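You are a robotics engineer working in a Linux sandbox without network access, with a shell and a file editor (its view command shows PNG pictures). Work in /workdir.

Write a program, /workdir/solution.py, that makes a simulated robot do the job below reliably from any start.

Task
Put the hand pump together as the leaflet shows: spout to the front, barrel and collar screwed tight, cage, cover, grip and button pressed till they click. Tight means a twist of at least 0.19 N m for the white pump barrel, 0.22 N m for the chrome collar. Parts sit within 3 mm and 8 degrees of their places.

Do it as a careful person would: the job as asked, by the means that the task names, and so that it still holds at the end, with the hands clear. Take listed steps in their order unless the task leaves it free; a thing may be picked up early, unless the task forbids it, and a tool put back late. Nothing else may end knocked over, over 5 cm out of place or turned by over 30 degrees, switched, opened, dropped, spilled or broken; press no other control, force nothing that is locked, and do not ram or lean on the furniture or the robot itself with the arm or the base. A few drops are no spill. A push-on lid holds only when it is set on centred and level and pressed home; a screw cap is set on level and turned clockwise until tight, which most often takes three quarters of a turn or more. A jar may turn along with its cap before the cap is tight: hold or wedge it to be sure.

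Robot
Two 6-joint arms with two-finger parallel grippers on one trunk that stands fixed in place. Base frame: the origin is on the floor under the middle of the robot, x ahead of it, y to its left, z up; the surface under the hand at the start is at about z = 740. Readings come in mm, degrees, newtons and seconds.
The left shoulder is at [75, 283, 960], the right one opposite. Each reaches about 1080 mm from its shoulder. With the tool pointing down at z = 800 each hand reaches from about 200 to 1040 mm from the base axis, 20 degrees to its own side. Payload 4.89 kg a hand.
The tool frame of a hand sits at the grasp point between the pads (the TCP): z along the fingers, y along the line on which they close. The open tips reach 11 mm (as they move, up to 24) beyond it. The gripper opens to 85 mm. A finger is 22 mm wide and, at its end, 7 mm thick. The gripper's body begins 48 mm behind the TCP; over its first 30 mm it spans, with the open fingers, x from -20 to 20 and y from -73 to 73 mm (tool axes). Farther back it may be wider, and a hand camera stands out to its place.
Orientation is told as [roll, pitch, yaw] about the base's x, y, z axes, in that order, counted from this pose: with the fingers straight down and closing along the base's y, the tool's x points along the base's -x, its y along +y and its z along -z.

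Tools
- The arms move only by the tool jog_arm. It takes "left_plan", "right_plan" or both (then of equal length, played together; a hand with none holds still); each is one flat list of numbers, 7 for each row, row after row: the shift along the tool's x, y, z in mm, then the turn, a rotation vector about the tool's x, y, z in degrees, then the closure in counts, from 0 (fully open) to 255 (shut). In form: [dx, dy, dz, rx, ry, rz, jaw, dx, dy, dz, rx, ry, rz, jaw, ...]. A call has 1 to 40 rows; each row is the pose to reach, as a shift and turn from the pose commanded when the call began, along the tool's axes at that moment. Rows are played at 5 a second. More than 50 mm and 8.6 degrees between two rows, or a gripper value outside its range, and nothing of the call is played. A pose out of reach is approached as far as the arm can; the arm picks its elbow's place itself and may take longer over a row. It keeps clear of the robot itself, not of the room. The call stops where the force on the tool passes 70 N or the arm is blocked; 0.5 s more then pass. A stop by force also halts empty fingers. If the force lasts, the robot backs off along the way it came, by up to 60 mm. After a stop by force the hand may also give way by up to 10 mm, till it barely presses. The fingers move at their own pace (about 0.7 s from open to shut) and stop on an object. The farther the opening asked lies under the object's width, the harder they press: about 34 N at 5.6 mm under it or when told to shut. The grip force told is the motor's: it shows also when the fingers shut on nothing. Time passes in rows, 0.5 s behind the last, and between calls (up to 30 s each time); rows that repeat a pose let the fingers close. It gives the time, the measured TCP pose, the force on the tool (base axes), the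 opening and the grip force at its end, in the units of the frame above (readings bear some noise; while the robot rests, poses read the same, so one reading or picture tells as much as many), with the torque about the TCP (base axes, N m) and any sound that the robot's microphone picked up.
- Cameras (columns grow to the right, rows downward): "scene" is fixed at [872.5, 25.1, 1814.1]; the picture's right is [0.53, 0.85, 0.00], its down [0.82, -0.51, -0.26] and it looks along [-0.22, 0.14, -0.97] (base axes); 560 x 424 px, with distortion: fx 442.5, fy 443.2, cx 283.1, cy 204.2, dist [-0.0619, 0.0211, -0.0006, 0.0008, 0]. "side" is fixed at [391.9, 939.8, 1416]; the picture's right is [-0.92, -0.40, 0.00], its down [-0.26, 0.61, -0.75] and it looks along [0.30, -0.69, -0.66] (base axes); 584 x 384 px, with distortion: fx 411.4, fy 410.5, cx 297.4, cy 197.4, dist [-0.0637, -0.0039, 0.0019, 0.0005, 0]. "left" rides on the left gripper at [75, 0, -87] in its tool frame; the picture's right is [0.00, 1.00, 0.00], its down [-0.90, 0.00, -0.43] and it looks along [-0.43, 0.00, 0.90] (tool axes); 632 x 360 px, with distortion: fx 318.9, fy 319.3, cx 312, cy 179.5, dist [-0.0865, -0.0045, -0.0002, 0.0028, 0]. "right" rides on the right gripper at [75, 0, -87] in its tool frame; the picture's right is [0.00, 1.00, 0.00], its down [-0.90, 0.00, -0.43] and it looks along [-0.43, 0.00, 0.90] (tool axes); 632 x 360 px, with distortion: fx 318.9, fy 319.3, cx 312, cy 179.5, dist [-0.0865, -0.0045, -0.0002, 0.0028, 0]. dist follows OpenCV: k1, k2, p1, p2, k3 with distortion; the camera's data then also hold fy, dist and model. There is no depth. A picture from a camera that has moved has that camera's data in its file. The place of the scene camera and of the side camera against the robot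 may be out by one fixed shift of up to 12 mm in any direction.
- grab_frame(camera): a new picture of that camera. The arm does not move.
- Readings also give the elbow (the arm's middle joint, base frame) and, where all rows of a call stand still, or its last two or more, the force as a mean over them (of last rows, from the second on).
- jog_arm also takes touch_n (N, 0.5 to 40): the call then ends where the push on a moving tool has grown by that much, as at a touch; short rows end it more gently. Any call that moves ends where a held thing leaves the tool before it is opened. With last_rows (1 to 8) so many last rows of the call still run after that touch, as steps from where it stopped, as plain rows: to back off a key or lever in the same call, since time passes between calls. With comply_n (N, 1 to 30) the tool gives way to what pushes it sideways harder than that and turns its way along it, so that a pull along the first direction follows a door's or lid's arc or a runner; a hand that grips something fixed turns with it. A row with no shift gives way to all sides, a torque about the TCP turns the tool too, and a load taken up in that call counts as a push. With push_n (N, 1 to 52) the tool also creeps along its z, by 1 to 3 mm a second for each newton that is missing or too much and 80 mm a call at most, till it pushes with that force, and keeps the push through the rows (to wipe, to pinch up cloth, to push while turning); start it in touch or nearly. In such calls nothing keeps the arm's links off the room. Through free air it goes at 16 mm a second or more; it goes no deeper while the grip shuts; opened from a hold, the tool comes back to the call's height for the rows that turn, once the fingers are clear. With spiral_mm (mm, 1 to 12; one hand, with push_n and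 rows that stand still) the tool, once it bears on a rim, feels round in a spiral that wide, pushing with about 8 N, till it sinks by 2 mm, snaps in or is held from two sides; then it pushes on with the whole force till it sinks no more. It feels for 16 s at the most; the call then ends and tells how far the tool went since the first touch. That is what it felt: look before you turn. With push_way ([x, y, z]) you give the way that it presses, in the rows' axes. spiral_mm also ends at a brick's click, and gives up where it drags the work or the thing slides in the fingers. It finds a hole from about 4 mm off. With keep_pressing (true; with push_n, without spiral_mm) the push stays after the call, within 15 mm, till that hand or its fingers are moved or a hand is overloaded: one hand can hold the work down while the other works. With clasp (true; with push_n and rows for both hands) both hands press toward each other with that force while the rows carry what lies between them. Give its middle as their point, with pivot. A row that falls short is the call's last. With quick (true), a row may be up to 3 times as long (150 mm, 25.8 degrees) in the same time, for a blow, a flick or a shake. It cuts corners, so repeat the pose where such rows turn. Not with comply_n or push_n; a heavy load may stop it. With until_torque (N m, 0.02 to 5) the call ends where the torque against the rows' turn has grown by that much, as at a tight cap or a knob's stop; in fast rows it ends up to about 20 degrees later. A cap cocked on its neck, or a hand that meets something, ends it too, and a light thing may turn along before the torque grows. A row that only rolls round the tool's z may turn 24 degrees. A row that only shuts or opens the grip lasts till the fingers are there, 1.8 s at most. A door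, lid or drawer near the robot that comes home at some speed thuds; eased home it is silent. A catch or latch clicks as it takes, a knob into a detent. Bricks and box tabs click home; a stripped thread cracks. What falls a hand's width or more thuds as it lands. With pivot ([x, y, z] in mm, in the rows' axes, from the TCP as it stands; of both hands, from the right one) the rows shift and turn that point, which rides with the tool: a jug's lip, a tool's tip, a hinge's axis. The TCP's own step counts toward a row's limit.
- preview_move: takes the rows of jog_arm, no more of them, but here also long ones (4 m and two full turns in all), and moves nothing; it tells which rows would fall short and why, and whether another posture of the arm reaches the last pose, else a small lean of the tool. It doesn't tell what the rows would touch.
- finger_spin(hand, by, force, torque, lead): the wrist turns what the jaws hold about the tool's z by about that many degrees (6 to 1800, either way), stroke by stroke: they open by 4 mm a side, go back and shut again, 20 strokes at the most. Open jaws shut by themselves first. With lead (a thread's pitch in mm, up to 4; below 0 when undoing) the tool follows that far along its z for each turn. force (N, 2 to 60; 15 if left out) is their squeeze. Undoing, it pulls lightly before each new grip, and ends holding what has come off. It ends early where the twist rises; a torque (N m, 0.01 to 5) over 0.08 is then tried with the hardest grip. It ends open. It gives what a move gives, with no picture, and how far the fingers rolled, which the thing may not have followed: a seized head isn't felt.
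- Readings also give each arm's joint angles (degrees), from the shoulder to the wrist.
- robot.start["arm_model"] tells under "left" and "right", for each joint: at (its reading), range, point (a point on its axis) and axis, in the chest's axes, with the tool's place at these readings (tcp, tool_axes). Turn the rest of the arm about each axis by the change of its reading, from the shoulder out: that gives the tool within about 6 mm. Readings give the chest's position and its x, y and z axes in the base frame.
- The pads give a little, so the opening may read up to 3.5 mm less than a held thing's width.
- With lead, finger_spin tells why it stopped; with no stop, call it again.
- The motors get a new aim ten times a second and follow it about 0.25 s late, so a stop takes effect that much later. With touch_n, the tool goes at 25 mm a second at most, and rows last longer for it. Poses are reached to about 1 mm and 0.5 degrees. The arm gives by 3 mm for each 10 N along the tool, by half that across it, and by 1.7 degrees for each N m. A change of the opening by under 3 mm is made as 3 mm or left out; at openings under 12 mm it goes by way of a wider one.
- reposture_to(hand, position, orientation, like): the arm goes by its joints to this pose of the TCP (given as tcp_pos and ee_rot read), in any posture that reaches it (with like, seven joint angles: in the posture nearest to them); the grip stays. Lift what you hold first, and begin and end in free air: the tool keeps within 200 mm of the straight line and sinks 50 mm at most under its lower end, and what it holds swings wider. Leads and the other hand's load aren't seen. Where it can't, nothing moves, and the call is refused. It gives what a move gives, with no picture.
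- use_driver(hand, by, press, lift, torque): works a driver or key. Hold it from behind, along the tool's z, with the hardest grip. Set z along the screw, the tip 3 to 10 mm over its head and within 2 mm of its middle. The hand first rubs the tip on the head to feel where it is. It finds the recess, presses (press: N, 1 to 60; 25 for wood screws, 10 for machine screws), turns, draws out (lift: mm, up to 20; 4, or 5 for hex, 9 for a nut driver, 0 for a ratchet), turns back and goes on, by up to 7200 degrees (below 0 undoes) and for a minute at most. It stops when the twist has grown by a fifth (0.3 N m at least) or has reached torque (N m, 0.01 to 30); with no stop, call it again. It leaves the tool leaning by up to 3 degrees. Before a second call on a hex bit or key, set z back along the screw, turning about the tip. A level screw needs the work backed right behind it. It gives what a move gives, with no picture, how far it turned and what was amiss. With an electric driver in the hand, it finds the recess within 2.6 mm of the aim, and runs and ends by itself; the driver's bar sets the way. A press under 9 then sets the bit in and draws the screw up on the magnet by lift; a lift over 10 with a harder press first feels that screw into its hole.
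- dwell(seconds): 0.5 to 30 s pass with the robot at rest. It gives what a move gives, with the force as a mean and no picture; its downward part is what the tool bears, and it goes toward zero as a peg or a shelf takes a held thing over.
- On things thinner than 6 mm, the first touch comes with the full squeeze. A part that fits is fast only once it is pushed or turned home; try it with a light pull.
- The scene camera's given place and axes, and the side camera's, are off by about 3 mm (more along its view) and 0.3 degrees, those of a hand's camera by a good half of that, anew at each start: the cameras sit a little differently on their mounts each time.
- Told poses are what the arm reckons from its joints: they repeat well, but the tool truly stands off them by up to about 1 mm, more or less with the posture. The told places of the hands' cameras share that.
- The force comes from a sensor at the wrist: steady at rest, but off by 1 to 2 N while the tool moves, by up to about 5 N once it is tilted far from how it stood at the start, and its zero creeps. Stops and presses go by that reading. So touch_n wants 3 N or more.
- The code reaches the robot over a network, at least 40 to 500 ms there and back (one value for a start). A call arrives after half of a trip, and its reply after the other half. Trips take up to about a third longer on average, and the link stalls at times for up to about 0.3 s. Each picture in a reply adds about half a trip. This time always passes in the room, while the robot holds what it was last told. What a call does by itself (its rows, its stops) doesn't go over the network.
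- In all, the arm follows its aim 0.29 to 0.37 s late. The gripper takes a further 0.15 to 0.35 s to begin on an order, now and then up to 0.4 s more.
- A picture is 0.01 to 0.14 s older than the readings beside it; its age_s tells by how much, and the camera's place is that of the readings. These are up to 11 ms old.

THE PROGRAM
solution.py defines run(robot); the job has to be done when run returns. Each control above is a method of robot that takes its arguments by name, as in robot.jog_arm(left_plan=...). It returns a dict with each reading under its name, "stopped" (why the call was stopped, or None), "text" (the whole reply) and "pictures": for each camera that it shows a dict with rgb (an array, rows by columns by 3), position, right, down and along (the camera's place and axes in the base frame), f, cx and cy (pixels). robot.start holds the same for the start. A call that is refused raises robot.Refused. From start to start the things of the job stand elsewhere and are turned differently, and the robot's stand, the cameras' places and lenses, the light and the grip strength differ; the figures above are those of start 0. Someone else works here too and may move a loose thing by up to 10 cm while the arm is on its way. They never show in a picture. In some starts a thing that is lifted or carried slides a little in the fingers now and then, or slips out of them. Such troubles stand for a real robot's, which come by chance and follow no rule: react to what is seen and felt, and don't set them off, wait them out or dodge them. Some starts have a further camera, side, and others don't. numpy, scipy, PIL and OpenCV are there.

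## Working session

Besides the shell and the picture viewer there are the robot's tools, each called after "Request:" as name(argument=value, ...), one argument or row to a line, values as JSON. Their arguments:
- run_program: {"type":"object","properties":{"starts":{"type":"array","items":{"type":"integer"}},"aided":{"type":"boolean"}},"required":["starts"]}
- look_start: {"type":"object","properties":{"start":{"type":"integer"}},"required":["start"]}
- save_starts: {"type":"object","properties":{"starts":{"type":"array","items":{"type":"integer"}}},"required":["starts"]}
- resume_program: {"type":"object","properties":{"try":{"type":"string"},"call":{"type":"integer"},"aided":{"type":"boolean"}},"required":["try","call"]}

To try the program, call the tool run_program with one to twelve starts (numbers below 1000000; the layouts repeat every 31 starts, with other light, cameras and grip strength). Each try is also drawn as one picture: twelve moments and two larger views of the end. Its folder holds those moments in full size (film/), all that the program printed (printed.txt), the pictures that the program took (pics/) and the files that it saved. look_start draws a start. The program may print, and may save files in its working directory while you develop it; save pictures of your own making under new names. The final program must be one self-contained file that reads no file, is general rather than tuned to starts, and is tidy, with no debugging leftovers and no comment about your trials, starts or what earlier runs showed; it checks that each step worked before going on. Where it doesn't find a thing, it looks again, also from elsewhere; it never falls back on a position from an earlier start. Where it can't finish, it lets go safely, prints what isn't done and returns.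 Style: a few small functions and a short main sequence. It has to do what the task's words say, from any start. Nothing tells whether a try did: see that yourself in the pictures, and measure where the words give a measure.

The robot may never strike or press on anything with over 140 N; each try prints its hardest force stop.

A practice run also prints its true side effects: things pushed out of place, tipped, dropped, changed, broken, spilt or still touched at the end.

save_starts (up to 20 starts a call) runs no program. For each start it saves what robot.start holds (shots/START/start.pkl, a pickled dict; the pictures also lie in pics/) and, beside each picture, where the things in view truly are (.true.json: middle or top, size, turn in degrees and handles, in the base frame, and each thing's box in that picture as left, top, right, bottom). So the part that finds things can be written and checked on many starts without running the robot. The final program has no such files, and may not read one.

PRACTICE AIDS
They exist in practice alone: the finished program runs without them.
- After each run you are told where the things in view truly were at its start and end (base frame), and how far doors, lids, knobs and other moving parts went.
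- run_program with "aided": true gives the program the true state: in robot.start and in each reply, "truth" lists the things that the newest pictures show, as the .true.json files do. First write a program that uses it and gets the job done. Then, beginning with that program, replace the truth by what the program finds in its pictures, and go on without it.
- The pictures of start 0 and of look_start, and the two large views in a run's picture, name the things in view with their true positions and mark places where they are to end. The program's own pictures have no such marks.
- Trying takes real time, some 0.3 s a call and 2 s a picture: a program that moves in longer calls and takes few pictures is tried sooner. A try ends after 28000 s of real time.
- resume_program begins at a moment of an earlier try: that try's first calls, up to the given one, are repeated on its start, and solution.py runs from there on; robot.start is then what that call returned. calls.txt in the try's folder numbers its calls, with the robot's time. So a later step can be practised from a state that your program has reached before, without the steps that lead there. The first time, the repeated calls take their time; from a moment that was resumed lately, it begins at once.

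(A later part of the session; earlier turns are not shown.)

View /workdir/runs/049_start2017/film.png

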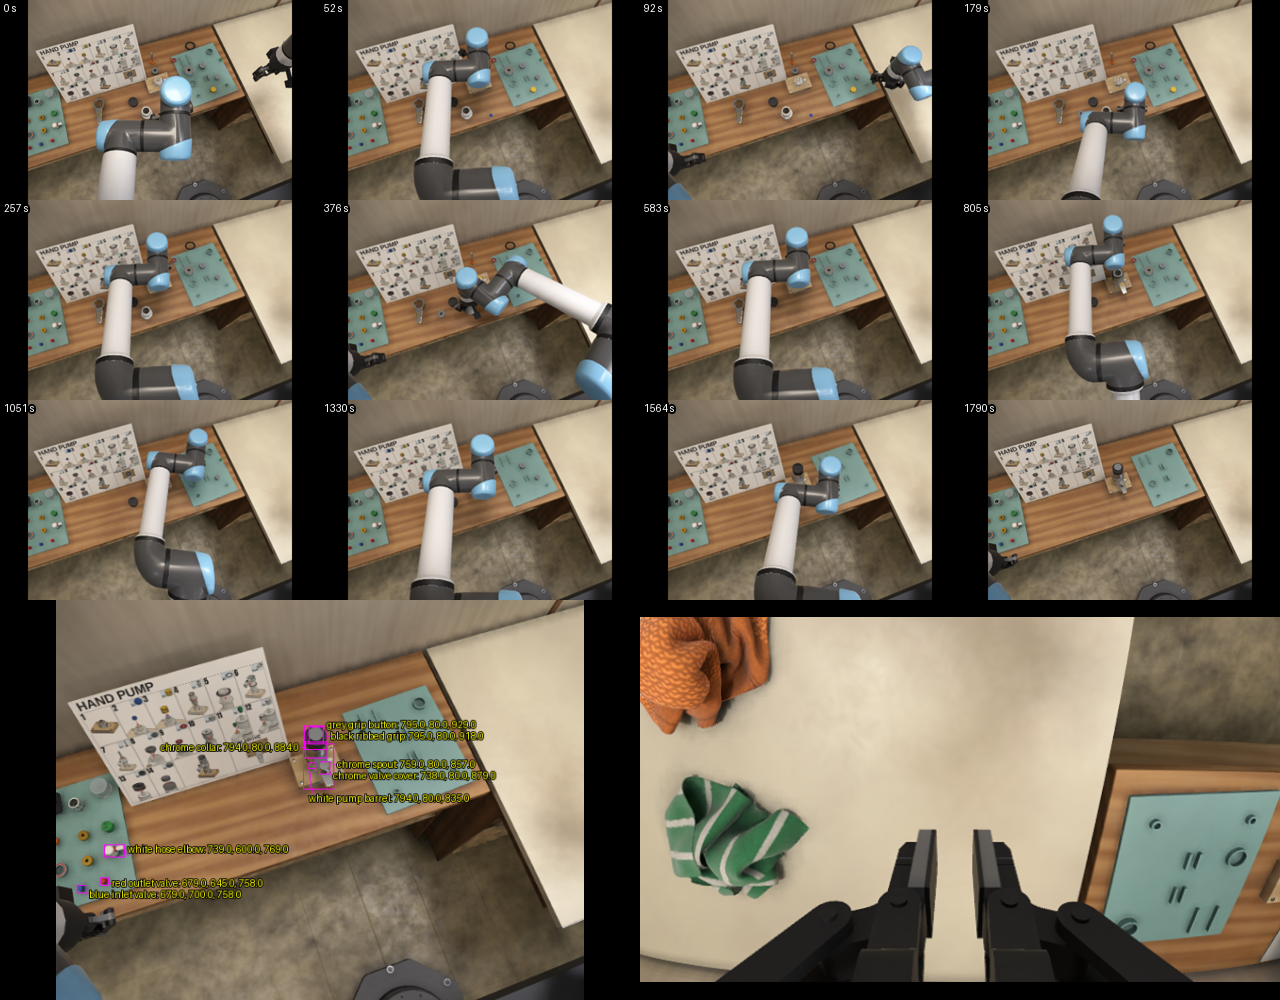

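```bash
cd /workdir; python3 - <<'E'
from PIL import Image, ImageDraw
import glob
fs=sorted(glob.glob('runs/049_start2017/pics/*_left.png'))[-12:]
W=Image.new('RGB',(632*3,360*4))
for i,f in enumerate(fs):
    im=Image.open(f).convert('RGB'); ImageDraw.Draw(im).text((5,5),f.split('/')[-1],fill=(255,255,0))
    W.paste(im,(632*(i%3),360*(i//3)))
W.save('/tmp/s.png')
E
grep -n "BUTTON" src/*.py; sed -n 585,650p runs/049_start2017/calls.txt | cut -c1-200
```

```text
src/b_models.py:55:BUTTON = Part("button", GREY, MATT, Shape(Tube(0, 15.7, 0, 13.6)), 32, (0, 14), 7, 182.2, 7, clicks=True)
src/b_models.py:56:PARTS = (BALL, CAGE, BARREL, GASKET, SPOUT, PLUNGER, BUSH, SEAL, COLLAR, VALVE, COVER, GRIP, BUTTON)
src/d_find.py:174:    return [yaws[:1], lying] + [yaws[:1] @ about("x", 180.0)] * (part not in (BUTTON, PLUNGER))
src/e_room.py:83:        twin = {BUSH: BUTTON, BUTTON: BUSH}.get(part)
src/z_main.py:32:        print("The pump is put together." if room.latched(BUTTON) else "All parts are on, but a catch has come out again.")
585 1441.4 s jog_arm
586 1442.5 s jog_arm
587 1445.2 s jog_arm
588 1445.2 s grab_frame
589 1449.7 s jog_arm
590 1449.8 s grab_frame
591 1454.9 s jog_arm
592 1458.1 s jog_arm
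593 1458.2 s grab_frame
594 1466.0 s jog_arm
595 1466.3 s grab_frame
596 1467.6 s jog_arm
597 1469.8 s jog_arm
598 1471.8 s jog_arm
599 1472.8 s jog_arm
600 1474.3 s jog_arm
601 1478.9 s jog_arm
602 1479.0 s grab_frame
603 1480.5 s jog_arm
604 1482.7 s jog_arm
605 1484.8 s jog_arm
606 1486.1 s jog_arm
607 1488.2 s jog_arm
608 1489.3 s jog_arm
609 1491.3 s jog_arm
610 1493.6 s jog_arm
611 1494.8 s jog_arm
612 1496.6 s jog_arm
613 1499.0 s jog_arm
614 1500.2 s jog_arm
615 1502.0 s jog_arm
616 1503.2 s jog_arm
617 1506.5 s jog_arm
618 1506.5 s grab_frame
619 1511.1 s jog_arm
620 1511.1 s grab_frame
621 1516.3 s jog_arm
622 1519.4 s jog_arm
623 1519.5 s grab_frame
624 1528.6 s jog_arm
625 1528.7 s grab_frame
626 1530.0 s jog_arm
627 1532.1 s jog_arm
628 1533.5 s jog_arm
629 1534.5 s jog_arm
630 1536.0 s jog_arm
631 1539.6 s jog_arm
632 1541.5 s jog_arm
633 1541.6 s grab_frame
634 1546.1 s jog_arm
635 1546.3 s grab_frame
636 1552.1 s jog_arm
637 1556.3 s jog_arm
638 1556.3 s grab_frame
639 1564.0 s jog_arm
640 1564.1 s grab_frame
641 1565.4 s jog_arm
642 1567.5 s jog_arm
643 1569.1 s jog_arm
644 1570.0 s jog_arm
645 1571.6 s jog_arm
646 1576.6 s jog_arm
647 1576.7 s grab_frame
648 1578.2 s jog_arm
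649 1580.3 s jog_arm
650 1581.6 s jog_arm
```

View /tmp/s.png

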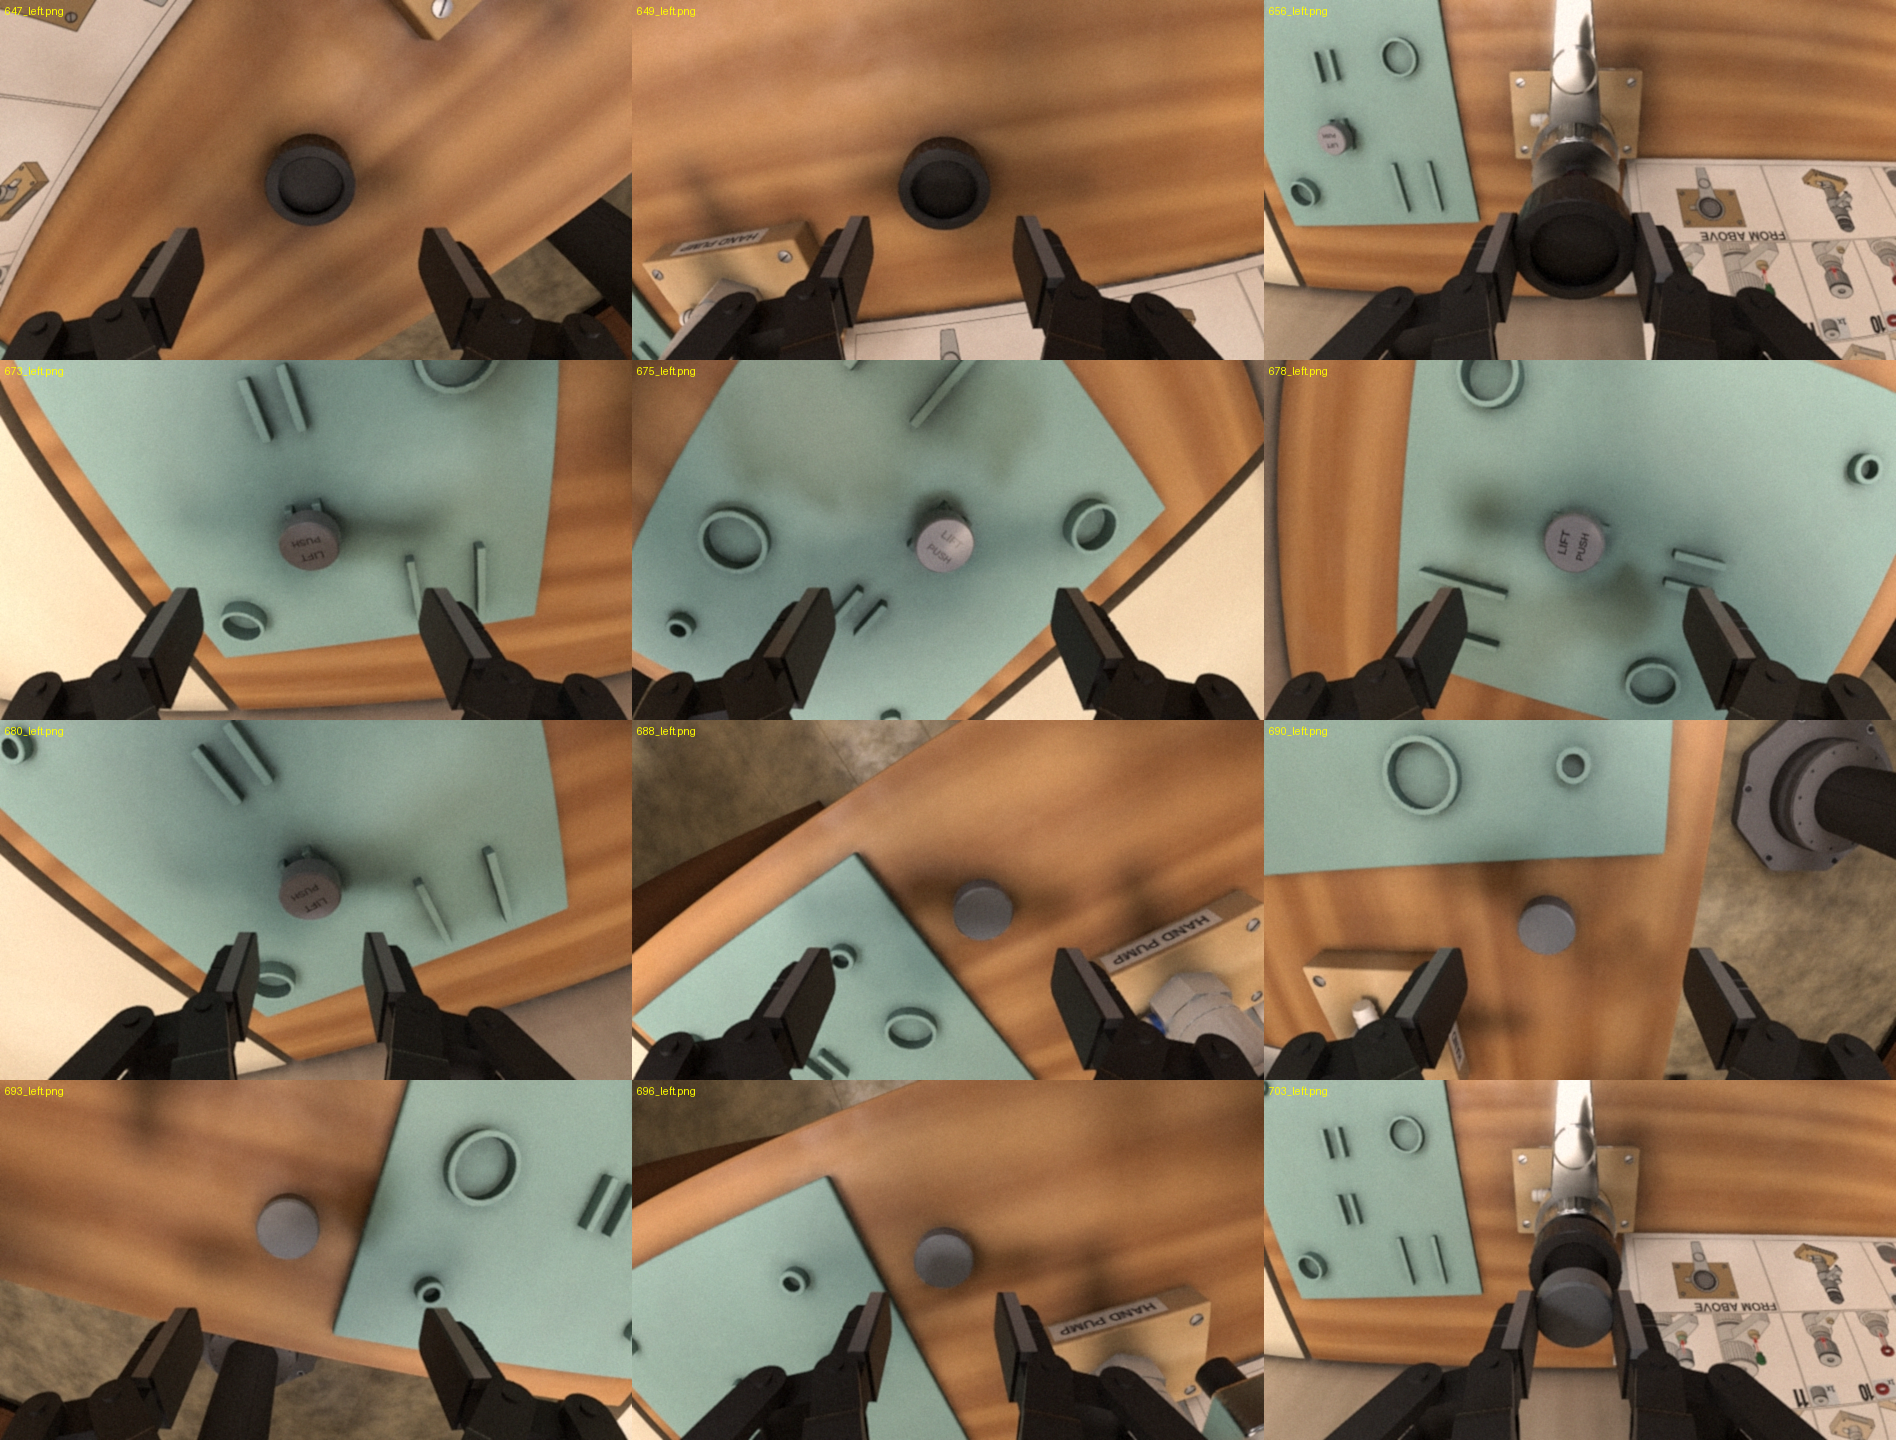

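```bash
cd /workdir; cat src/b_models.py src/d_find.py src/e_room.py
```

```text
# ---------------------------------------------------------------- the things of the job

BOARD_COLOUR, WOOD, GREY, BLUE, GREEN, YELLOW, ORANGE, RED, UNSEEN = range(9)
HUES = np.array([(0, 0), (0.5, -0.33), (0.24, 0.02), (-0.1, 0.5), (-0.3, -0.4), (0.33, -0.75), (0.8, -0.55), (1.0, -0.05)])


ANY, BLACK, MATT, WHITE, CHROME = (-3, 3), (-3, -0.55), (-0.5, 0.25), (0.0, 3), (-0.5, 3)
SPOUT_SEAT, GASKET_WALL = 55.0, 24.3


@dataclasses.dataclass(eq=False)
class Part:
    """A pump part. Its frame has the origin at its foot and z up, as it sits in the pump."""

    name: str
    colour: int
    shade: tuple  # how light it is beside the board (natural logarithm, least and most)
    shape: Shape
    width: float  # the opening of the fingers that hold it
    hold: tuple  # lowest and highest z of the stretch that they may take
    tips: float  # z of their tips while it is fitted
    seat: float  # height of its foot over the table when it is home
    proud: float  # how much higher it may stand when it is let go
    straddle: float = 0  # the opening of the fingers that push it home
    top: float = 0  # z at which they push, if that is not its very top
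    twist: float = 0  # N m to which it is drawn up, if it is screwed on
    clicks: bool = False

    def __post_init__(self):
        self.coloured = Shape(self.shape.bodies[0]) if self.colour == ORANGE else self.shape
        self.thin = self.shape.height < 6
        self.top = self.top or np.ceil(self.shape.height)


BALL = Part("ball", BLUE, ANY, Shape(Sphere(7.9)), 16, (7, 9), 4.3, 61, 2.5, top=15.5)
CAGE = Part("cage", YELLOW, ANY, Shape(Tube(9.5, 13.1, 0, 19), Tube(0, 13.1, 19, 21.3)), 26, (1, 22), 6, 60, 3, top=21.6, clicks=True)
BARREL = Part("barrel", GREY, WHITE, Shape(Tube(14.5, 20, 0, 40), Tube(14.5, 27, 40, 45), Tube(14.5, 20, 45, 90)),
              39.5, (47, 90), 62, 50, 8, straddle=26, twist=0.45)
GASKET = Part("gasket", GREY, BLACK, Shape(Tube(20.8, 27.5, 0, 4)), 7, (0, 4), 0.4, 95, 48, straddle=46)
SPOUT = Part("spout", GREY, CHROME, Shape(Tube(21.5, 28, 0, 28), Tube(5, 7.5, 28, 36, SPOUT_SEAT),
                                          Hull([(x, i * y, z) for x, y in ((23.5, 15), (97, 8.5)) for i in (-1, 1) for z in (0, 28)])),
             56, (0, 28), 10, 99, 3, straddle=44, top=28)
PLUNGER = Part("plunger", ORANGE, ANY, Shape(Tube(0, 13.3, 0, 10), Tube(0, 6, 10, 98)), 12, (30, 98), 72, 82, 3)
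BUSH = Part("bush", GREY, MATT, Shape(Tube(6.6, 14.2, 0, 6.8), Tube(6.6, 18.5, 6.8, 15.6)), 36.7, (6.5, 16), 8.8, 133, 9, straddle=16)
SEAL = Part("seal", RED, ANY, Shape(Tube(6.5, 12.5, 0, 5)), 25, (0, 5), 0.4, 149, 6, straddle=15)
COLLAR = Part("collar", GREY, CHROME, Shape(Tube(20.5, 24, 0, 28), Tube(6.8, 24, 28, 34)),
              48, (0, 34), 14, 127, 8.5, straddle=20, twist=0.32)
VALVE = Part("valve", GREEN, ANY, Shape(Tube(0, 4.3, 0, 7), Tube(0, 6.5, 7, 16.1), Tube(0, 5.1, 16.1, 17.6)), 13, (7, 17), 9.5, 127, 7)
COVER = Part("cover", GREY, CHROME, Shape(Tube(9, 11.9, 0, 19), Tube(0, 11.8, 19, 21.6), Tube(0, 10.5, 21.6, 23)),
             24, (0, 23), 9, 127, 7, clicks=True)
GRIP = Part("grip", GREY, BLACK, Shape(Tube(6.3, 23.3, 0, 12), Tube(0, 23.3, 12, 15), Tube(16.5, 23.3, 15, 20)),
            46.5, (0, 20), 5, 168, 9, top=14, clicks=True)
BUTTON = Part("button", GREY, MATT, Shape(Tube(0, 15.7, 0, 13.6)), 32, (0, 14), 7, 182.2, 7, clicks=True)
PARTS = (BALL, CAGE, BARREL, GASKET, SPOUT, PLUNGER, BUSH, SEAL, COLLAR, VALVE, COVER, GRIP, BUTTON)

BLOCK = Shape(box((-42, 42), (-60, 60), (0, 20)))
NECK = Shape(Tube(0, 20, 40, 50), Tube(0, 14, 50, 60), Tube(6.2, 9, 60, 64))
NUT = Shape(Hull([(23.1 * np.cos(a), 23.1 * np.sin(a), z) for a in np.arange(6) * np.pi / 3 for z in (20, 40)]),
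            box((-6, 6), (-41, -20), (26, 38)))
BASE = Shape(*BLOCK.bodies, *NUT.bodies, *NECK.bodies)

BOARD = Shape(box((-150, 150), (-125, 125), (0, 8)))
NESTS = [(Shape(Tube(inner, outer, 8, top)), np.array([x, y, 0])) for x, y, inner, outer, top in
         ((-105, -80, 4.5, 8, 16), (-105, 80, 4.5, 8, 16), (-35, 80, 14, 17.5, 16), (100, -80, 13.5, 17.5, 20))]
NESTS += [(Shape(box(xs, (y - 2.5, y + 2.5), (8, 16))), np.zeros(3)) for xs, ys in
          (((-50, -20), (-9, 9)), ((20, 50), (-13, 2.5)), ((70, 130), (45, 85))) for y in ys]
LEAFLET = Shape(Hull([(x, y, z) for x, z in ((0, 0), (0, 4), (187, 265), (193, 261), (193, 0)) for y in (-210, 210)]))


def tip_reach(width):
    """How far the finger tips stand beyond the TCP."""
    return np.sqrt(57.5 ** 2 - (width / 2 - 5.5) ** 2) - 33.2


def fingers(width):
    """The fingers and their links in the tool frame."""
    pad = [(11, 0, 0), (11, 7.5, 0), (11, 0, 38), (11, 7.5, 38)]
    back = [(8, 7, 6), (8, 10.5, 14), (8, 7, 38), (8, 13, 38)]
    link = [(19.5, 1, 39), (19.5, 12, 39), (14, 29, 46), (14, 31, 55), (19.5, 31, 90),
            (19.5, 7 - width / 2, 90), (14, 68 - width / 2, 97)]
    return Shape(*[Hull([(i * x, side * (width / 2 + y), tip_reach(width) - behind) for x, y, behind in piece for i in (-1, 1)])
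                   for piece in (pad, back, link) for side in (-1, 1)])


# ---------------------------------------------------------------- finding things

CELL = 2.0
AREA = np.stack(np.meshgrid(np.arange(480, 1200, CELL), np.arange(-420, 820, CELL), indexing="ij"), -1)


def share(views, points, colour):
    """The share of the views that show a colour at each point, and how many show the point."""
    labels = np.array([view.colours(points) for view in views])
    seen = np.sum(labels != UNSEEN, 0)
    return np.sum(labels == colour, 0) / np.maximum(seen, 1), seen


def level(xy, z):
    return np.concatenate([xy, np.broadcast_to(z, xy.shape[:-1])[..., None]], -1)


def patches(mask, least):
    """The cells of each connected patch of a map, largest first."""
    index = cv2.connectedComponents(mask.astype(np.uint8))[1]
    sizes = np.bincount(index.ravel())
    return [index == i for i in np.argsort(-sizes) if i and sizes[i] * CELL ** 2 >= least]


def opened(mask, cells):
    return cv2.morphologyEx(mask.astype(np.uint8), cv2.MORPH_OPEN, np.ones((cells, cells))) > 0


def depth(mask):
    """How far each cell lies inside a region of the map."""
    return CELL * cv2.distanceTransform(mask.astype(np.uint8), cv2.DIST_L2, 5)


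def grown(mask, by):
    return depth(~mask) <= by


def peaks(scores, area, count):
    """The highest scores of a map that lie well apart, and their places."""
    for _ in range(count):
        _, score, _, (j, i) = cv2.minMaxLoc(scores)
        cv2.circle(scores, (j, i), 12, -1e4, -1)
        yield score, area[i, j]


def rectangle(cells):
    """The pose (on the table) and half sizes of the rectangle round some cells of the map."""
    middle, size, yaw = cv2.minAreaRect(AREA[cells].astype(np.float32))
    quarters = round(yaw / 90)
    return pose([*middle, TABLE], about("z", yaw - 90 * quarters)), np.roll(size, quarters) / 2


def find_boards(views):
    """The pose of the draining board, and the rectangles of the other boards."""
    teal = share(views, level(AREA, TABLE + 8), BOARD_COLOUR)[0] > 0.6
    boards = sorted(map(rectangle, patches(opened(teal, 4), 6000)), key=lambda r: abs(r[0][1, 3]) - 2 * r[1].min())
    if not boards or boards[0][1].min() < 100:
        raise Trouble("the draining board is not in sight")
    return fit(BOARD, boards[0][0], views, (20, 20, 0.01, 0.01, 0.01, 5), (6, 4, 3, 2)), boards[1:]


def find_table(views):
    """The rectangle of the wooden table top."""
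    points, votes, seen = level(AREA, TABLE), 0, 0
    for view in views:
        uv = view.project(points)
        labels = sample(view.seen, uv, cv2.INTER_NEAREST, UNSEEN)
        wooden = (labels == WOOD) & (sample(view.hue, uv)[..., 0] - view.camera.tint[0] > 0.41)
        votes, seen = votes + (wooden | (labels == BOARD_COLOUR)), seen + (labels != UNSEEN)
    top = cv2.morphologyEx(opened(votes > 0.6 * seen, 3).astype(np.uint8), cv2.MORPH_CLOSE, np.ones((3, 3)))
    tops = patches(opened(top, 9), 1e4)
    if not tops:
        raise Trouble("the table is not in sight")
    return rectangle(tops[0])


def best_match(poses, inside, outside, views, colour):
    """How well each pose has the colour on its inside points and not on its outside points."""
    on, seen = share(views, carry(poses, np.vstack([inside, outside])), colour)
    on, seen, n = on ** 2, seen > 0, len(inside)
    return on[:, :n].sum(1) / (seen[:, :n].sum(1) + 0.05 * n) - on[:, n:].sum(1) / (seen[:, n:].sum(1) + 1)


def find_leaflet(views):
    face = [(0.7 * z, y, z) for y in np.linspace(-205, 205, 9) for z in (8, 25, 60, 110)]
    front = [(x, y, 0) for y in np.linspace(-205, 205, 12) for x in (-4, -12)]
    sides = [(x, y, 0) for x in (4, 20) for y in (215, 225)] + [(x, -y, 0) for x in (10, 40, 80) for y in (215, 225, 250)]
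    T = pose([870, 420, TABLE])
    for span, yaws in (((160, 260), range(-6, 7, 3)), ((12, 40), range(-4, 5, 2)), ((4, 8), (-1, 0, 1))):
        options = grid(np.linspace(-1, 1, 33) * span[0], np.linspace(-1, 1, 17) * span[1], yaws)
        poses = T @ pose(options * [1, 1, 0], about("z", options[:, 2]))
        T = poses[np.argmax(best_match(poses, face, front + sides, views, GREY))]
    return fit(LEAFLET, T, views, (6, 6, 0.01, 0.01, 0.01, 2), (8, 6, 4, 3, 2))


class Slices:
    """Level cuts through the room, coloured by what the views agree on; rests maps a height to the cells searched there."""

    def __init__(self, views, rests):
        x, y, long, wide = cv2.boundingRect(grown(np.any(list(rests.values()), 0), 50).astype(np.uint8))
        window = np.s_[y:y + wide, x:x + long]
        self.area, self.rests = AREA[window], {lift: cells[window] for lift, cells in rests.items() if cells.any()}
        self.labels = functools.cache(lambda z: np.array([view.colours(level(self.area, TABLE + z)) for view in views]))
        self.share = functools.cache(self.share)

    def share(self, colour, z):
        labels = self.labels(z)
        return ((np.sum(labels == colour, 0) + 0.03) / (np.sum(labels != UNSEEN, 0) + 0.1)).astype(np.float32) ** 2

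    def matches(self, shape, rotations, colour, count):
        """The poses at which the footprint of a shape fits the colour best, at the height where it is widest."""
        span = CELL * np.arange(-(shape.radius // CELL) - 4, shape.radius // CELL + 5)
        middle = foot_drop(shape, rotations[0]) + rotations[0, 2] @ shape.middle
        heights = np.arange(2 * middle - 1, 0, -3)
        cuts = shape.distance((grid(heights, span, span)[:, [1, 2, 0]] - middle * UP) @ rotations[0] + shape.middle)
        cuts = cuts.reshape(len(heights), len(span), -1).astype(np.float32)
        footprint, centre, options = cuts.min(0), (len(span) // 2,) * 2, []
        z = heights[np.argmax(np.sum(cuts[:, abs(footprint) < 1] < 1.5, 1))]
        for R in rotations:
            yaw = departure(pose(UP, R), pose(UP, rotations[0]))[5]
            turned = cv2.warpAffine(footprint, cv2.getRotationMatrix2D(centre, yaw, 1), footprint.shape, borderValue=9)
            inside, beside = turned < 0, abs(turned - 4) < 2
            kernel = (inside / inside.sum() - beside / beside.sum()).astype(np.float32)
            for lift, cells in self.rests.items():
                scores = cv2.filter2D(self.share(colour, 4 * round((z + lift) / 4)), -1, kernel) * cells
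                options += [(score, level(xy, TABLE + lift + middle), R) for score, xy in peaks(scores, self.area, count)]
        kept = []
        for score, place, R in sorted(options, key=lambda option: -option[0]):
            if score > 0.12 and all(norm(place - other) > 20 or np.trace(R.T @ held) < 1 for other, held in kept):
                kept.append((place, R))
        return [pose(place - R @ shape.middle, R) for place, R in kept[:count]]


def find_base(views, allowed):
    """The pose of the pump's base: where the views have edges on its block's outline and on the rims of its neck."""
    contrasts, cells = [view.contrast() for view in views], grid(*[CELL * np.arange(-40, 41)] * 2)
    scores = 0
    for z, shape in ((20, BLOCK), (50, NECK), (60, NECK), (64, NECK)):
        uvs = [view.project(level(AREA, TABLE + z)) for view in views]
        seen = sum(sample(view.seen, uv, cv2.INTER_NEAREST, UNSEEN) != UNSEEN for view, uv in zip(views, uvs))
        edges = sum(sample(contrast, uv) for contrast, uv in zip(contrasts, uvs)) / (seen + 0.3)
        away = abs(shape.distance(level(cells, z - 3))).reshape(81, 81)
        on, off = away < 1.2, abs(away - 5) < 1.2
        scores = scores + cv2.filter2D(edges.astype(np.float32), -1, (on / on.sum() - 0.7 * off / off.sum())) * allowed
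    found = []
    for _, xy in peaks(scores, AREA, 5):
        near = nearest(views, level(xy, TABLE))
        for yaw in (-5, 0, 5):
            T = fit(BASE, pose(level(xy, TABLE), about("z", yaw)), near, (10, 10, 0.01, 0.01, 0.01, 10), (6, 4, 3, 2))
            found.append((edge_support(BLOCK, T, near) + edge_support(NECK, T, near), T))
    score, T = max(found, key=lambda candidate: candidate[0])
    if score < 0.6:
        raise Trouble("the pump's base is not in sight")
    return T


def nearest(views, point, count=4):
    """The views that show the place round a point best."""
    around = point + grid((-20, 0, 20), (-20, 0, 20), (0, 20))
    worth = [np.mean(view.colours(around) != UNSEEN) ** 2 / view.scale(point) ** 2 for view in views]
    return [views[i] for i in np.argsort(worth)[::-1][:count] if worth[i] > 0] or views[:1]


def attitudes(part):
    """The ways in which a part can rest on a level top, as stacks of rotations that differ in yaw only."""
    yaws = about("z", np.arange(0, 360, 10.0 if part.shape.radius > 40 else 22.5))
    if part is SPOUT:
        return [yaws, yaws @ about("x", 180.0)]
    if part in (BALL, GASKET, SEAL):
        return [yaws[:1]]
    lying = yaws @ about("y", {BARREL: 99.0, PLUNGER: 94.7}.get(part, 90.0))
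    return [yaws[:1], lying] + [yaws[:1] @ about("x", 180.0)] * (part not in (BUTTON, PLUNGER))


def foot_drop(shape, R):
    """How far the lowest point of a turned shape lies under its origin."""
    return -np.min(shape.corners @ R[2])


def surroundings(shape, T, view):
    """Points that show just beside a shape, and farther round it."""
    eye = into(T, view.frame[:3, 3])
    span = np.linspace(-1, 1, 45) * (1.2 * shape.radius + 14)
    across = np.stack(np.meshgrid(span, span), -1).reshape(-1, 2) @ view.frame[:3, :2].T @ T[:3, :3]
    P = shape.middle + unit(shape.middle - eye) * shape.radius + across
    rim, near = shape.blocks(P, eye, -1.5), shape.blocks(P, eye, -5)
    return carry(T, P[near & ~rim]), carry(T, P[~near])


def faces(part, T, view):
    """The points of a part that show: those lit from above, those that mirror the ground, and those in a hollow."""
    (points, normals), eye = part.coloured.skin, into(T, view.frame[:3, 3])
    sight = unit(points - eye)
    facing = -np.sum(sight * normals, 1)
    shows = ~part.shape.blocks(points, eye) & (facing > np.linspace(0.1, 0.9, len(points)))
    out = sight + 2 * facing[:, None] * normals if part.shade is CHROME else normals
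    hollow, rise = part.shape.blocks(points + 0.3 * normals, points + 100 * out) & (part.shade is CHROME), out @ T[2, :3]
    return [carry(T, points[shows & kind]) for kind in (~hollow & (rise > 0.4), ~hollow & (rise < -0.3), hollow)]


def likeness(part, T, views):
    """How much a part at a pose looks like what the views show there: above 0 if it does."""
    on, beside, shades, bore = [], [], [], []
    for view in views:
        top, mirror, hollow = faces(part, T, view)
        near, far = surroundings(part.coloured, T, view)
        for tally, labels in ((on, view.colours(top)), (beside, view.colours(np.vstack([near, mirror])))):
            tally.append(labels[labels != UNSEEN] == part.colour)
        lit, far = top[view.colours(top) == part.colour], far[view.colours(far) <= WOOD]
        if len(lit) > 3 and len(far) > 3:
            ground = np.median(view.lightness(far) + 0.27 * (view.colours(far) == WOOD))
            shades.append(np.median(view.lightness(lit)) - ground)
            if part.shade is CHROME:
                bore += [sign * (view.lightness(P) < ground - 1.1) for sign, P in ((-1, top), (-1, mirror), (1, hollow))]
    on, beside, bore = (np.concatenate(tally + [np.zeros(5)]).mean() for tally in (on, beside, bore))
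    shade = np.median(shades) if shades else np.mean(part.shade)
    off_shade = max(part.shade[0] - shade, shade - part.shade[1], 0)
    return edge_support(part.shape, T, views) + on - beside + 2 * bore - off_shade - 0.8


def candidates(parts, views, rests, count):
    """Poses at which the views may show the parts, with the weight of the evidence."""
    slices, found = Slices(views, rests), []
    for part in parts:
        for rotations in attitudes(part):
            for T in slices.matches(part.coloured, rotations, part.colour, count):
                near = nearest(views, carry(T, part.shape.middle))
                T = fit(part.shape, T, near, (4, 4, 2, 10, 10, 10), (7, 5, 3, 2, 2))
                length = len(part.shape.outline(into(T, near[0].frame[:3, 3]), 1.0)[0])
                found.append((likeness(part, T, near) * length ** 0.25 + 0.1 * (tilt(T) < 45), part, T))
    return found


def overlap(part, T, other, U):
    return other.shape.distance(into(U, carry(T, part.shape.skin[0]))).min() < -2


def assign(found, least):
    """Gives each part its best pose that no better candidate has taken."""
    chosen = {}
    for score, part, T in sorted(found, key=lambda option: -option[0]):
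        if score > least and part not in chosen and not any(overlap(part, T, *other) for other in chosen.items()):
            chosen[part] = T
    return chosen


def rested(part, xy, R, lift):
    """The pose of a turned part with its middle over a place and its lowest point on a top."""
    return pose(level(xy - R[:2] @ part.shape.middle, TABLE + lift + foot_drop(part.shape, R)), R)


def settle(part, T, views):
    """Refines the pose of a part, and lays it level on a top where it is nearly so."""
    free = fit(part.shape, T, views, (3, 3, 3, 10, 10, 10), (4, 3, 2, 2))
    off = min((tilt(free) - tilt(turns[0]) for turns in attitudes(part)), key=abs)
    T = nudge(free, np.r_[0, 0, 0, off * unit(np.cross(free[:3, 2], UP))], carry(free, part.shape.middle))
    low = T[2, 3] - foot_drop(part.shape, T[:3, :3]) - TABLE
    drop = min(low - np.array([0, 8, 16, 20]), key=abs) * (low < 24)
    T = fit(part.shape, shifted(T, -drop * UP), views, (2, 2, 0.01 if low < 24 else 2, 0.001, 0.001, 5), (3, 2))
    slight = np.radians(abs(off)) * part.shape.radius < 2.5 + 0.02 * part.shape.radius
    return T if slight or part is BALL or edge_support(part.shape, T, views) > 0.9 * edge_support(part.shape, free, views) else free


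def stances(part, T, lifts):
    """The ways in which a part may stand, lie or lean on some tops at about the place of a pose."""
    xy, turns = carry(T, part.shape.middle)[:2], list(about("z", [0.0, -3, 3, -6, 6]) @ T[:3, :3])
    if part is BARREL or part.shape.radius < 40:
        turns += list(np.concatenate(attitudes(part)))
    if part is not BALL and part.shape.height < 25:
        for lean in (14.0, 30.0) if part is GASKET else (25.0,):
            turns += list(about("z", np.arange(0, 360, 30.0)) @ about("y", lean))
    return [rested(part, xy, R, lift) for R in turns for lift in lifts]


def examine(part, T, views, lifts):
    """How well close views show a part at about a pose, and its true pose there."""
    shifts, rough = grid(np.arange(-6, 6.1, 1.2), np.arange(-6, 6.1, 1.2), [0]), []
    for U in stances(part, T, lifts):
        scores = sum(view.overlay(part.shape, U, shifts) for view in views)
        U = shifted(U, shifts[scores.argmax()])
        rough.append((scores.max() / len(views) + likeness(part, U, views), U))
    options = [settle(part, U, views) for _, U in sorted(rough, key=lambda option: -option[0])[:8]] + [settle(part, T, views)]
    return max(((likeness(part, U, views) + 0.05 * (tilt(U) < 0.1), U) for U in options), key=lambda option: option[0])


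# ---------------------------------------------------------------- the room

class Room:
    """What stands where."""

    def __init__(self):
        self.base = self.board = self.leaflet = self.table = self.tops = None
        self.fixtures, self.parts, self.fitted = [], {}, []
        self.false_leads, self.failed_grasps = [], []
        self.catches = 0  # those heard to snap in, less those heard to pop out

    def furnish(self, views):
        """Finds the table and what stands on it besides the pump's parts."""
        board, others = find_boards(views)
        table, half = find_table(views)
        self.leaflet = find_leaflet(views)
        self.table = np.all(abs(into(table, level(AREA, TABLE))[..., :2]) < half + 2, -1)
        self.fixtures = [(Shape(box((half[0] + 5, half[0] + 200), (-900, 900), (0, 900))), table), (LEAFLET, self.leaflet)]
        for T, (x, y) in others:
            self.table &= ((AREA[..., 1] - T[1, 3]) * np.sign(board[1, 3] - T[1, 3]) > y + 3) | (abs(AREA[..., 0] - T[0, 3]) > x + 15)
            self.fixtures.append((Shape(box((-x, x), (-y, y), (0, 8)), box((20 - x, x - 20), (20 - y, y - 20), (8, 55))), T))
        if self.base is None:
            self.base, board = calibrate([BASE, BOARD], [find_base(views, self.table), board], views, (4, 3, 2, 2))
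        self.board = board
        self.fixtures += [(BOARD, board)] + [(shape, board @ pose(at)) for shape, at in NESTS]
        self.tops = 8 * sum(self.distance(level(AREA, TABLE + z), 1, PARTS) < 0 for z in (6, 14))

    def study(self, views):
        """Notes what stands where, from views of the whole table."""
        for view in views:
            view.label()
        self.furnish(views)
        views = [self.hide(view) for view in views]
        self.parts = {part: self.parts[part] for part in self.fitted}
        for count, least in ((3, 0.6), (6, 0)):
            self.parts.update(self.search([part for part in PARTS if part not in self.parts], views, self.table, count, least))

    def hide(self, view):
        """Leaves the leaflet and the pump out of a view's colours."""
        if self.base is not None:
            pump = [(NUT, self.base), (NECK, self.base)] + [(part.shape, self.parts[part]) for part in self.fitted]
            for shape, T in [(LEAFLET, self.leaflet)] + pump:
                view.seen[view.cover(shape, T, 3)] = UNSEEN
        return view

    def distance(self, P, horizon, without=()):
        """How far points are from the nearest thing, up to a horizon."""
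        flat = P.reshape(-1, 3)
        nearest, low, high = np.minimum(flat[:, 2] - TABLE, horizon), flat.min(0), flat.max(0)
        things = self.fixtures + [(BASE, self.base)] * (self.base is not None)
        for shape, T in things + [(part.shape, T) for part, T in self.parts.items() if part not in without]:
            corners = carry(T, shape.corners)
            least, most = corners.min(0) - horizon - 1, corners.max(0) + horizon + 1
            if np.all(least < high) and np.all(most > low):
                near = np.all((flat > least) & (flat < most), 1)
                nearest[near] = np.minimum(nearest[near], shape.distance(into(T, flat[near])))
        return nearest.reshape(P.shape[:-1])

    def search(self, parts, views, region, count, least=0.6):
        """The poses of those of the parts that the views show in a region, off the places of the others."""
        region = region & self.table
        for other, T in self.parts.items():
            if other not in parts:
                region[region] = other.shape.distance(into(T, level(AREA[region], carry(T, other.shape.middle)[2]))) > 2
        rests = {lift: region & grown(self.tops == lift, 12) for lift in (0, 8, 16)}
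        found = candidates(parts, views, rests, count) if parts and region.any() else []
        return assign([(score - self.doubt(part, T), part, T) for score, part, T in found], least)

    def doubt(self, part, T):
        """How much it speaks against a pose that a close look has failed to find the part there."""
        return 0.5 * sum(other is part and norm(carry(T, part.shape.middle) - place) < 20 for other, place in self.false_leads)

    def around(self, part, radius):
        return norm(AREA - carry(self.parts[part], part.coloured.middle)[:2]) < radius

    def inspect(self, part, views):
        """Whether close views show a part about where it was; notes its pose if so."""
        lifts = np.unique(self.tops[self.around(part, part.shape.radius + 4)])
        guesses = [self.parts[part], *self.search([part], views, self.around(part, 25), 2).values()]
        score, T = max((examine(part, T, views, lifts) for T in guesses), key=lambda option: option[0])
        twin = {BUSH: BUTTON, BUTTON: BUSH}.get(part)
        if twin in self.loose() and examine(twin, T, views, lifts)[0] > max(score, 0.3):
            self.parts[part], self.parts[twin] = self.parts[twin], T
            return False
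        if score > 0.25:
            self.parts[part] = T
        else:
            self.false_leads.append((part, carry(self.parts[part], part.shape.middle)))
        return score > 0.25

    def review(self, views):
        """Follows loose parts that the views show to have left their places."""
        for part in self.loose():
            T = self.parts[part]
            near = [view for view in views if np.all(view.colours(carry(T, part.shape.corners)) != UNSEEN)]
            if near and likeness(part, T, near) < -0.3:
                self.parts.update(self.search([part], views, self.around(part, 125), 3, 1.5))

    def loose(self):
        return [part for part in self.parts if part not in self.fitted]

    def top(self, T):
        """The height over the table of the lowest top round a place."""
        return self.tops[norm(AREA - T[:2, 3]) < 40].min(initial=8)

    def home(self, part):
        """The pose of a part in the finished pump."""
        T = shifted(self.base, part.seat * UP)
        if part in (VALVE, COVER):
            T[:2, 3] = carry(self.parts[SPOUT], [SPOUT_SEAT, 0, 0])[:2]
        return T @ pose([0, 0, 0], about("z", 180.5 * (part is SPOUT)))

    def standoff(self, part):
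        """How high a part stands over its place on the pump; infinite if it is elsewhere."""
        off = self.parts.get(part, np.eye(4))[:3, 3] - self.home(part)[:3, 3]
        return off[2] if norm(off[:2]) < 12 and off[2] > -10 else np.inf

    def threaded(self, part):
        return part.twist and self.standoff(part) < part.proud

    def latched(self, part):
        """Whether all the catches up to that of a part are in."""
        return self.catches >= sum(other.clicks for other in PARTS[:PARTS.index(part) + 1])

    def drop(self, part):
        """Notes that a part has fallen onto the table from where it was."""
        self.parts[part] = rested(part, carry(self.parts[part], part.shape.middle)[:2], np.eye(3), 0)

    def entry(self, part):
        """The height of the top of the pump over which a part has to go."""
        home = self.home(part)
        under = [other for other in self.fitted if norm(self.parts[other][:2, 3] - home[:2, 3]) < 10]
        return max([self.parts[other][2, 3] + other.shape.height for other in under] + [home[2, 3] + 8])

    def crowded(self, xy):
        """Whether the finished pump would leave the hand no room over some places."""
        spout = self.home(SPOUT)
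        return SPOUT.shape.distance(into(spout, level(xy, spout[2, 3] + 10))) < 58

    def spots(self, part, arms):
        """Free level places that the arms reach, for setting a part down, best first."""
        taken = np.any([self.distance(level(AREA, TABLE + self.tops + z), 1, [part]) < 0.9 for z in (2, 12, 24)], 0)
        free = np.maximum(*[depth(self.table & ~taken & (self.tops == lift)) for lift in (0, 8)])
        worth = np.minimum(free - 0.6 * part.shape.radius, 45) - 1e3 * (free < 0.6 * part.shape.radius + 8)
        across = (AREA[..., 1] > self.base[1, 3]) != (self.parts[part][1, 3] > self.base[1, 3])
        worth -= 1e3 * grown(self.crowded(AREA), 10) + norm(AREA - self.parts[part][:2, 3]) / 20 + 2 * len(self.fitted) * across
        for arm in arms:
            worth -= np.abs(norm(AREA - arm.pan[:2]) - 680) ** 2 / 1200 + 1e3 * (norm(AREA - arm.pan[:2]) > 880)
        worth += np.minimum(self.distance(level(AREA, TABLE + 90), 90, [part]), 90) / 4
        found = peaks(worth, level(AREA, TABLE + self.tops), 8)
        return np.reshape([spot for score, spot in found if score > -500], (-1, 3))
```

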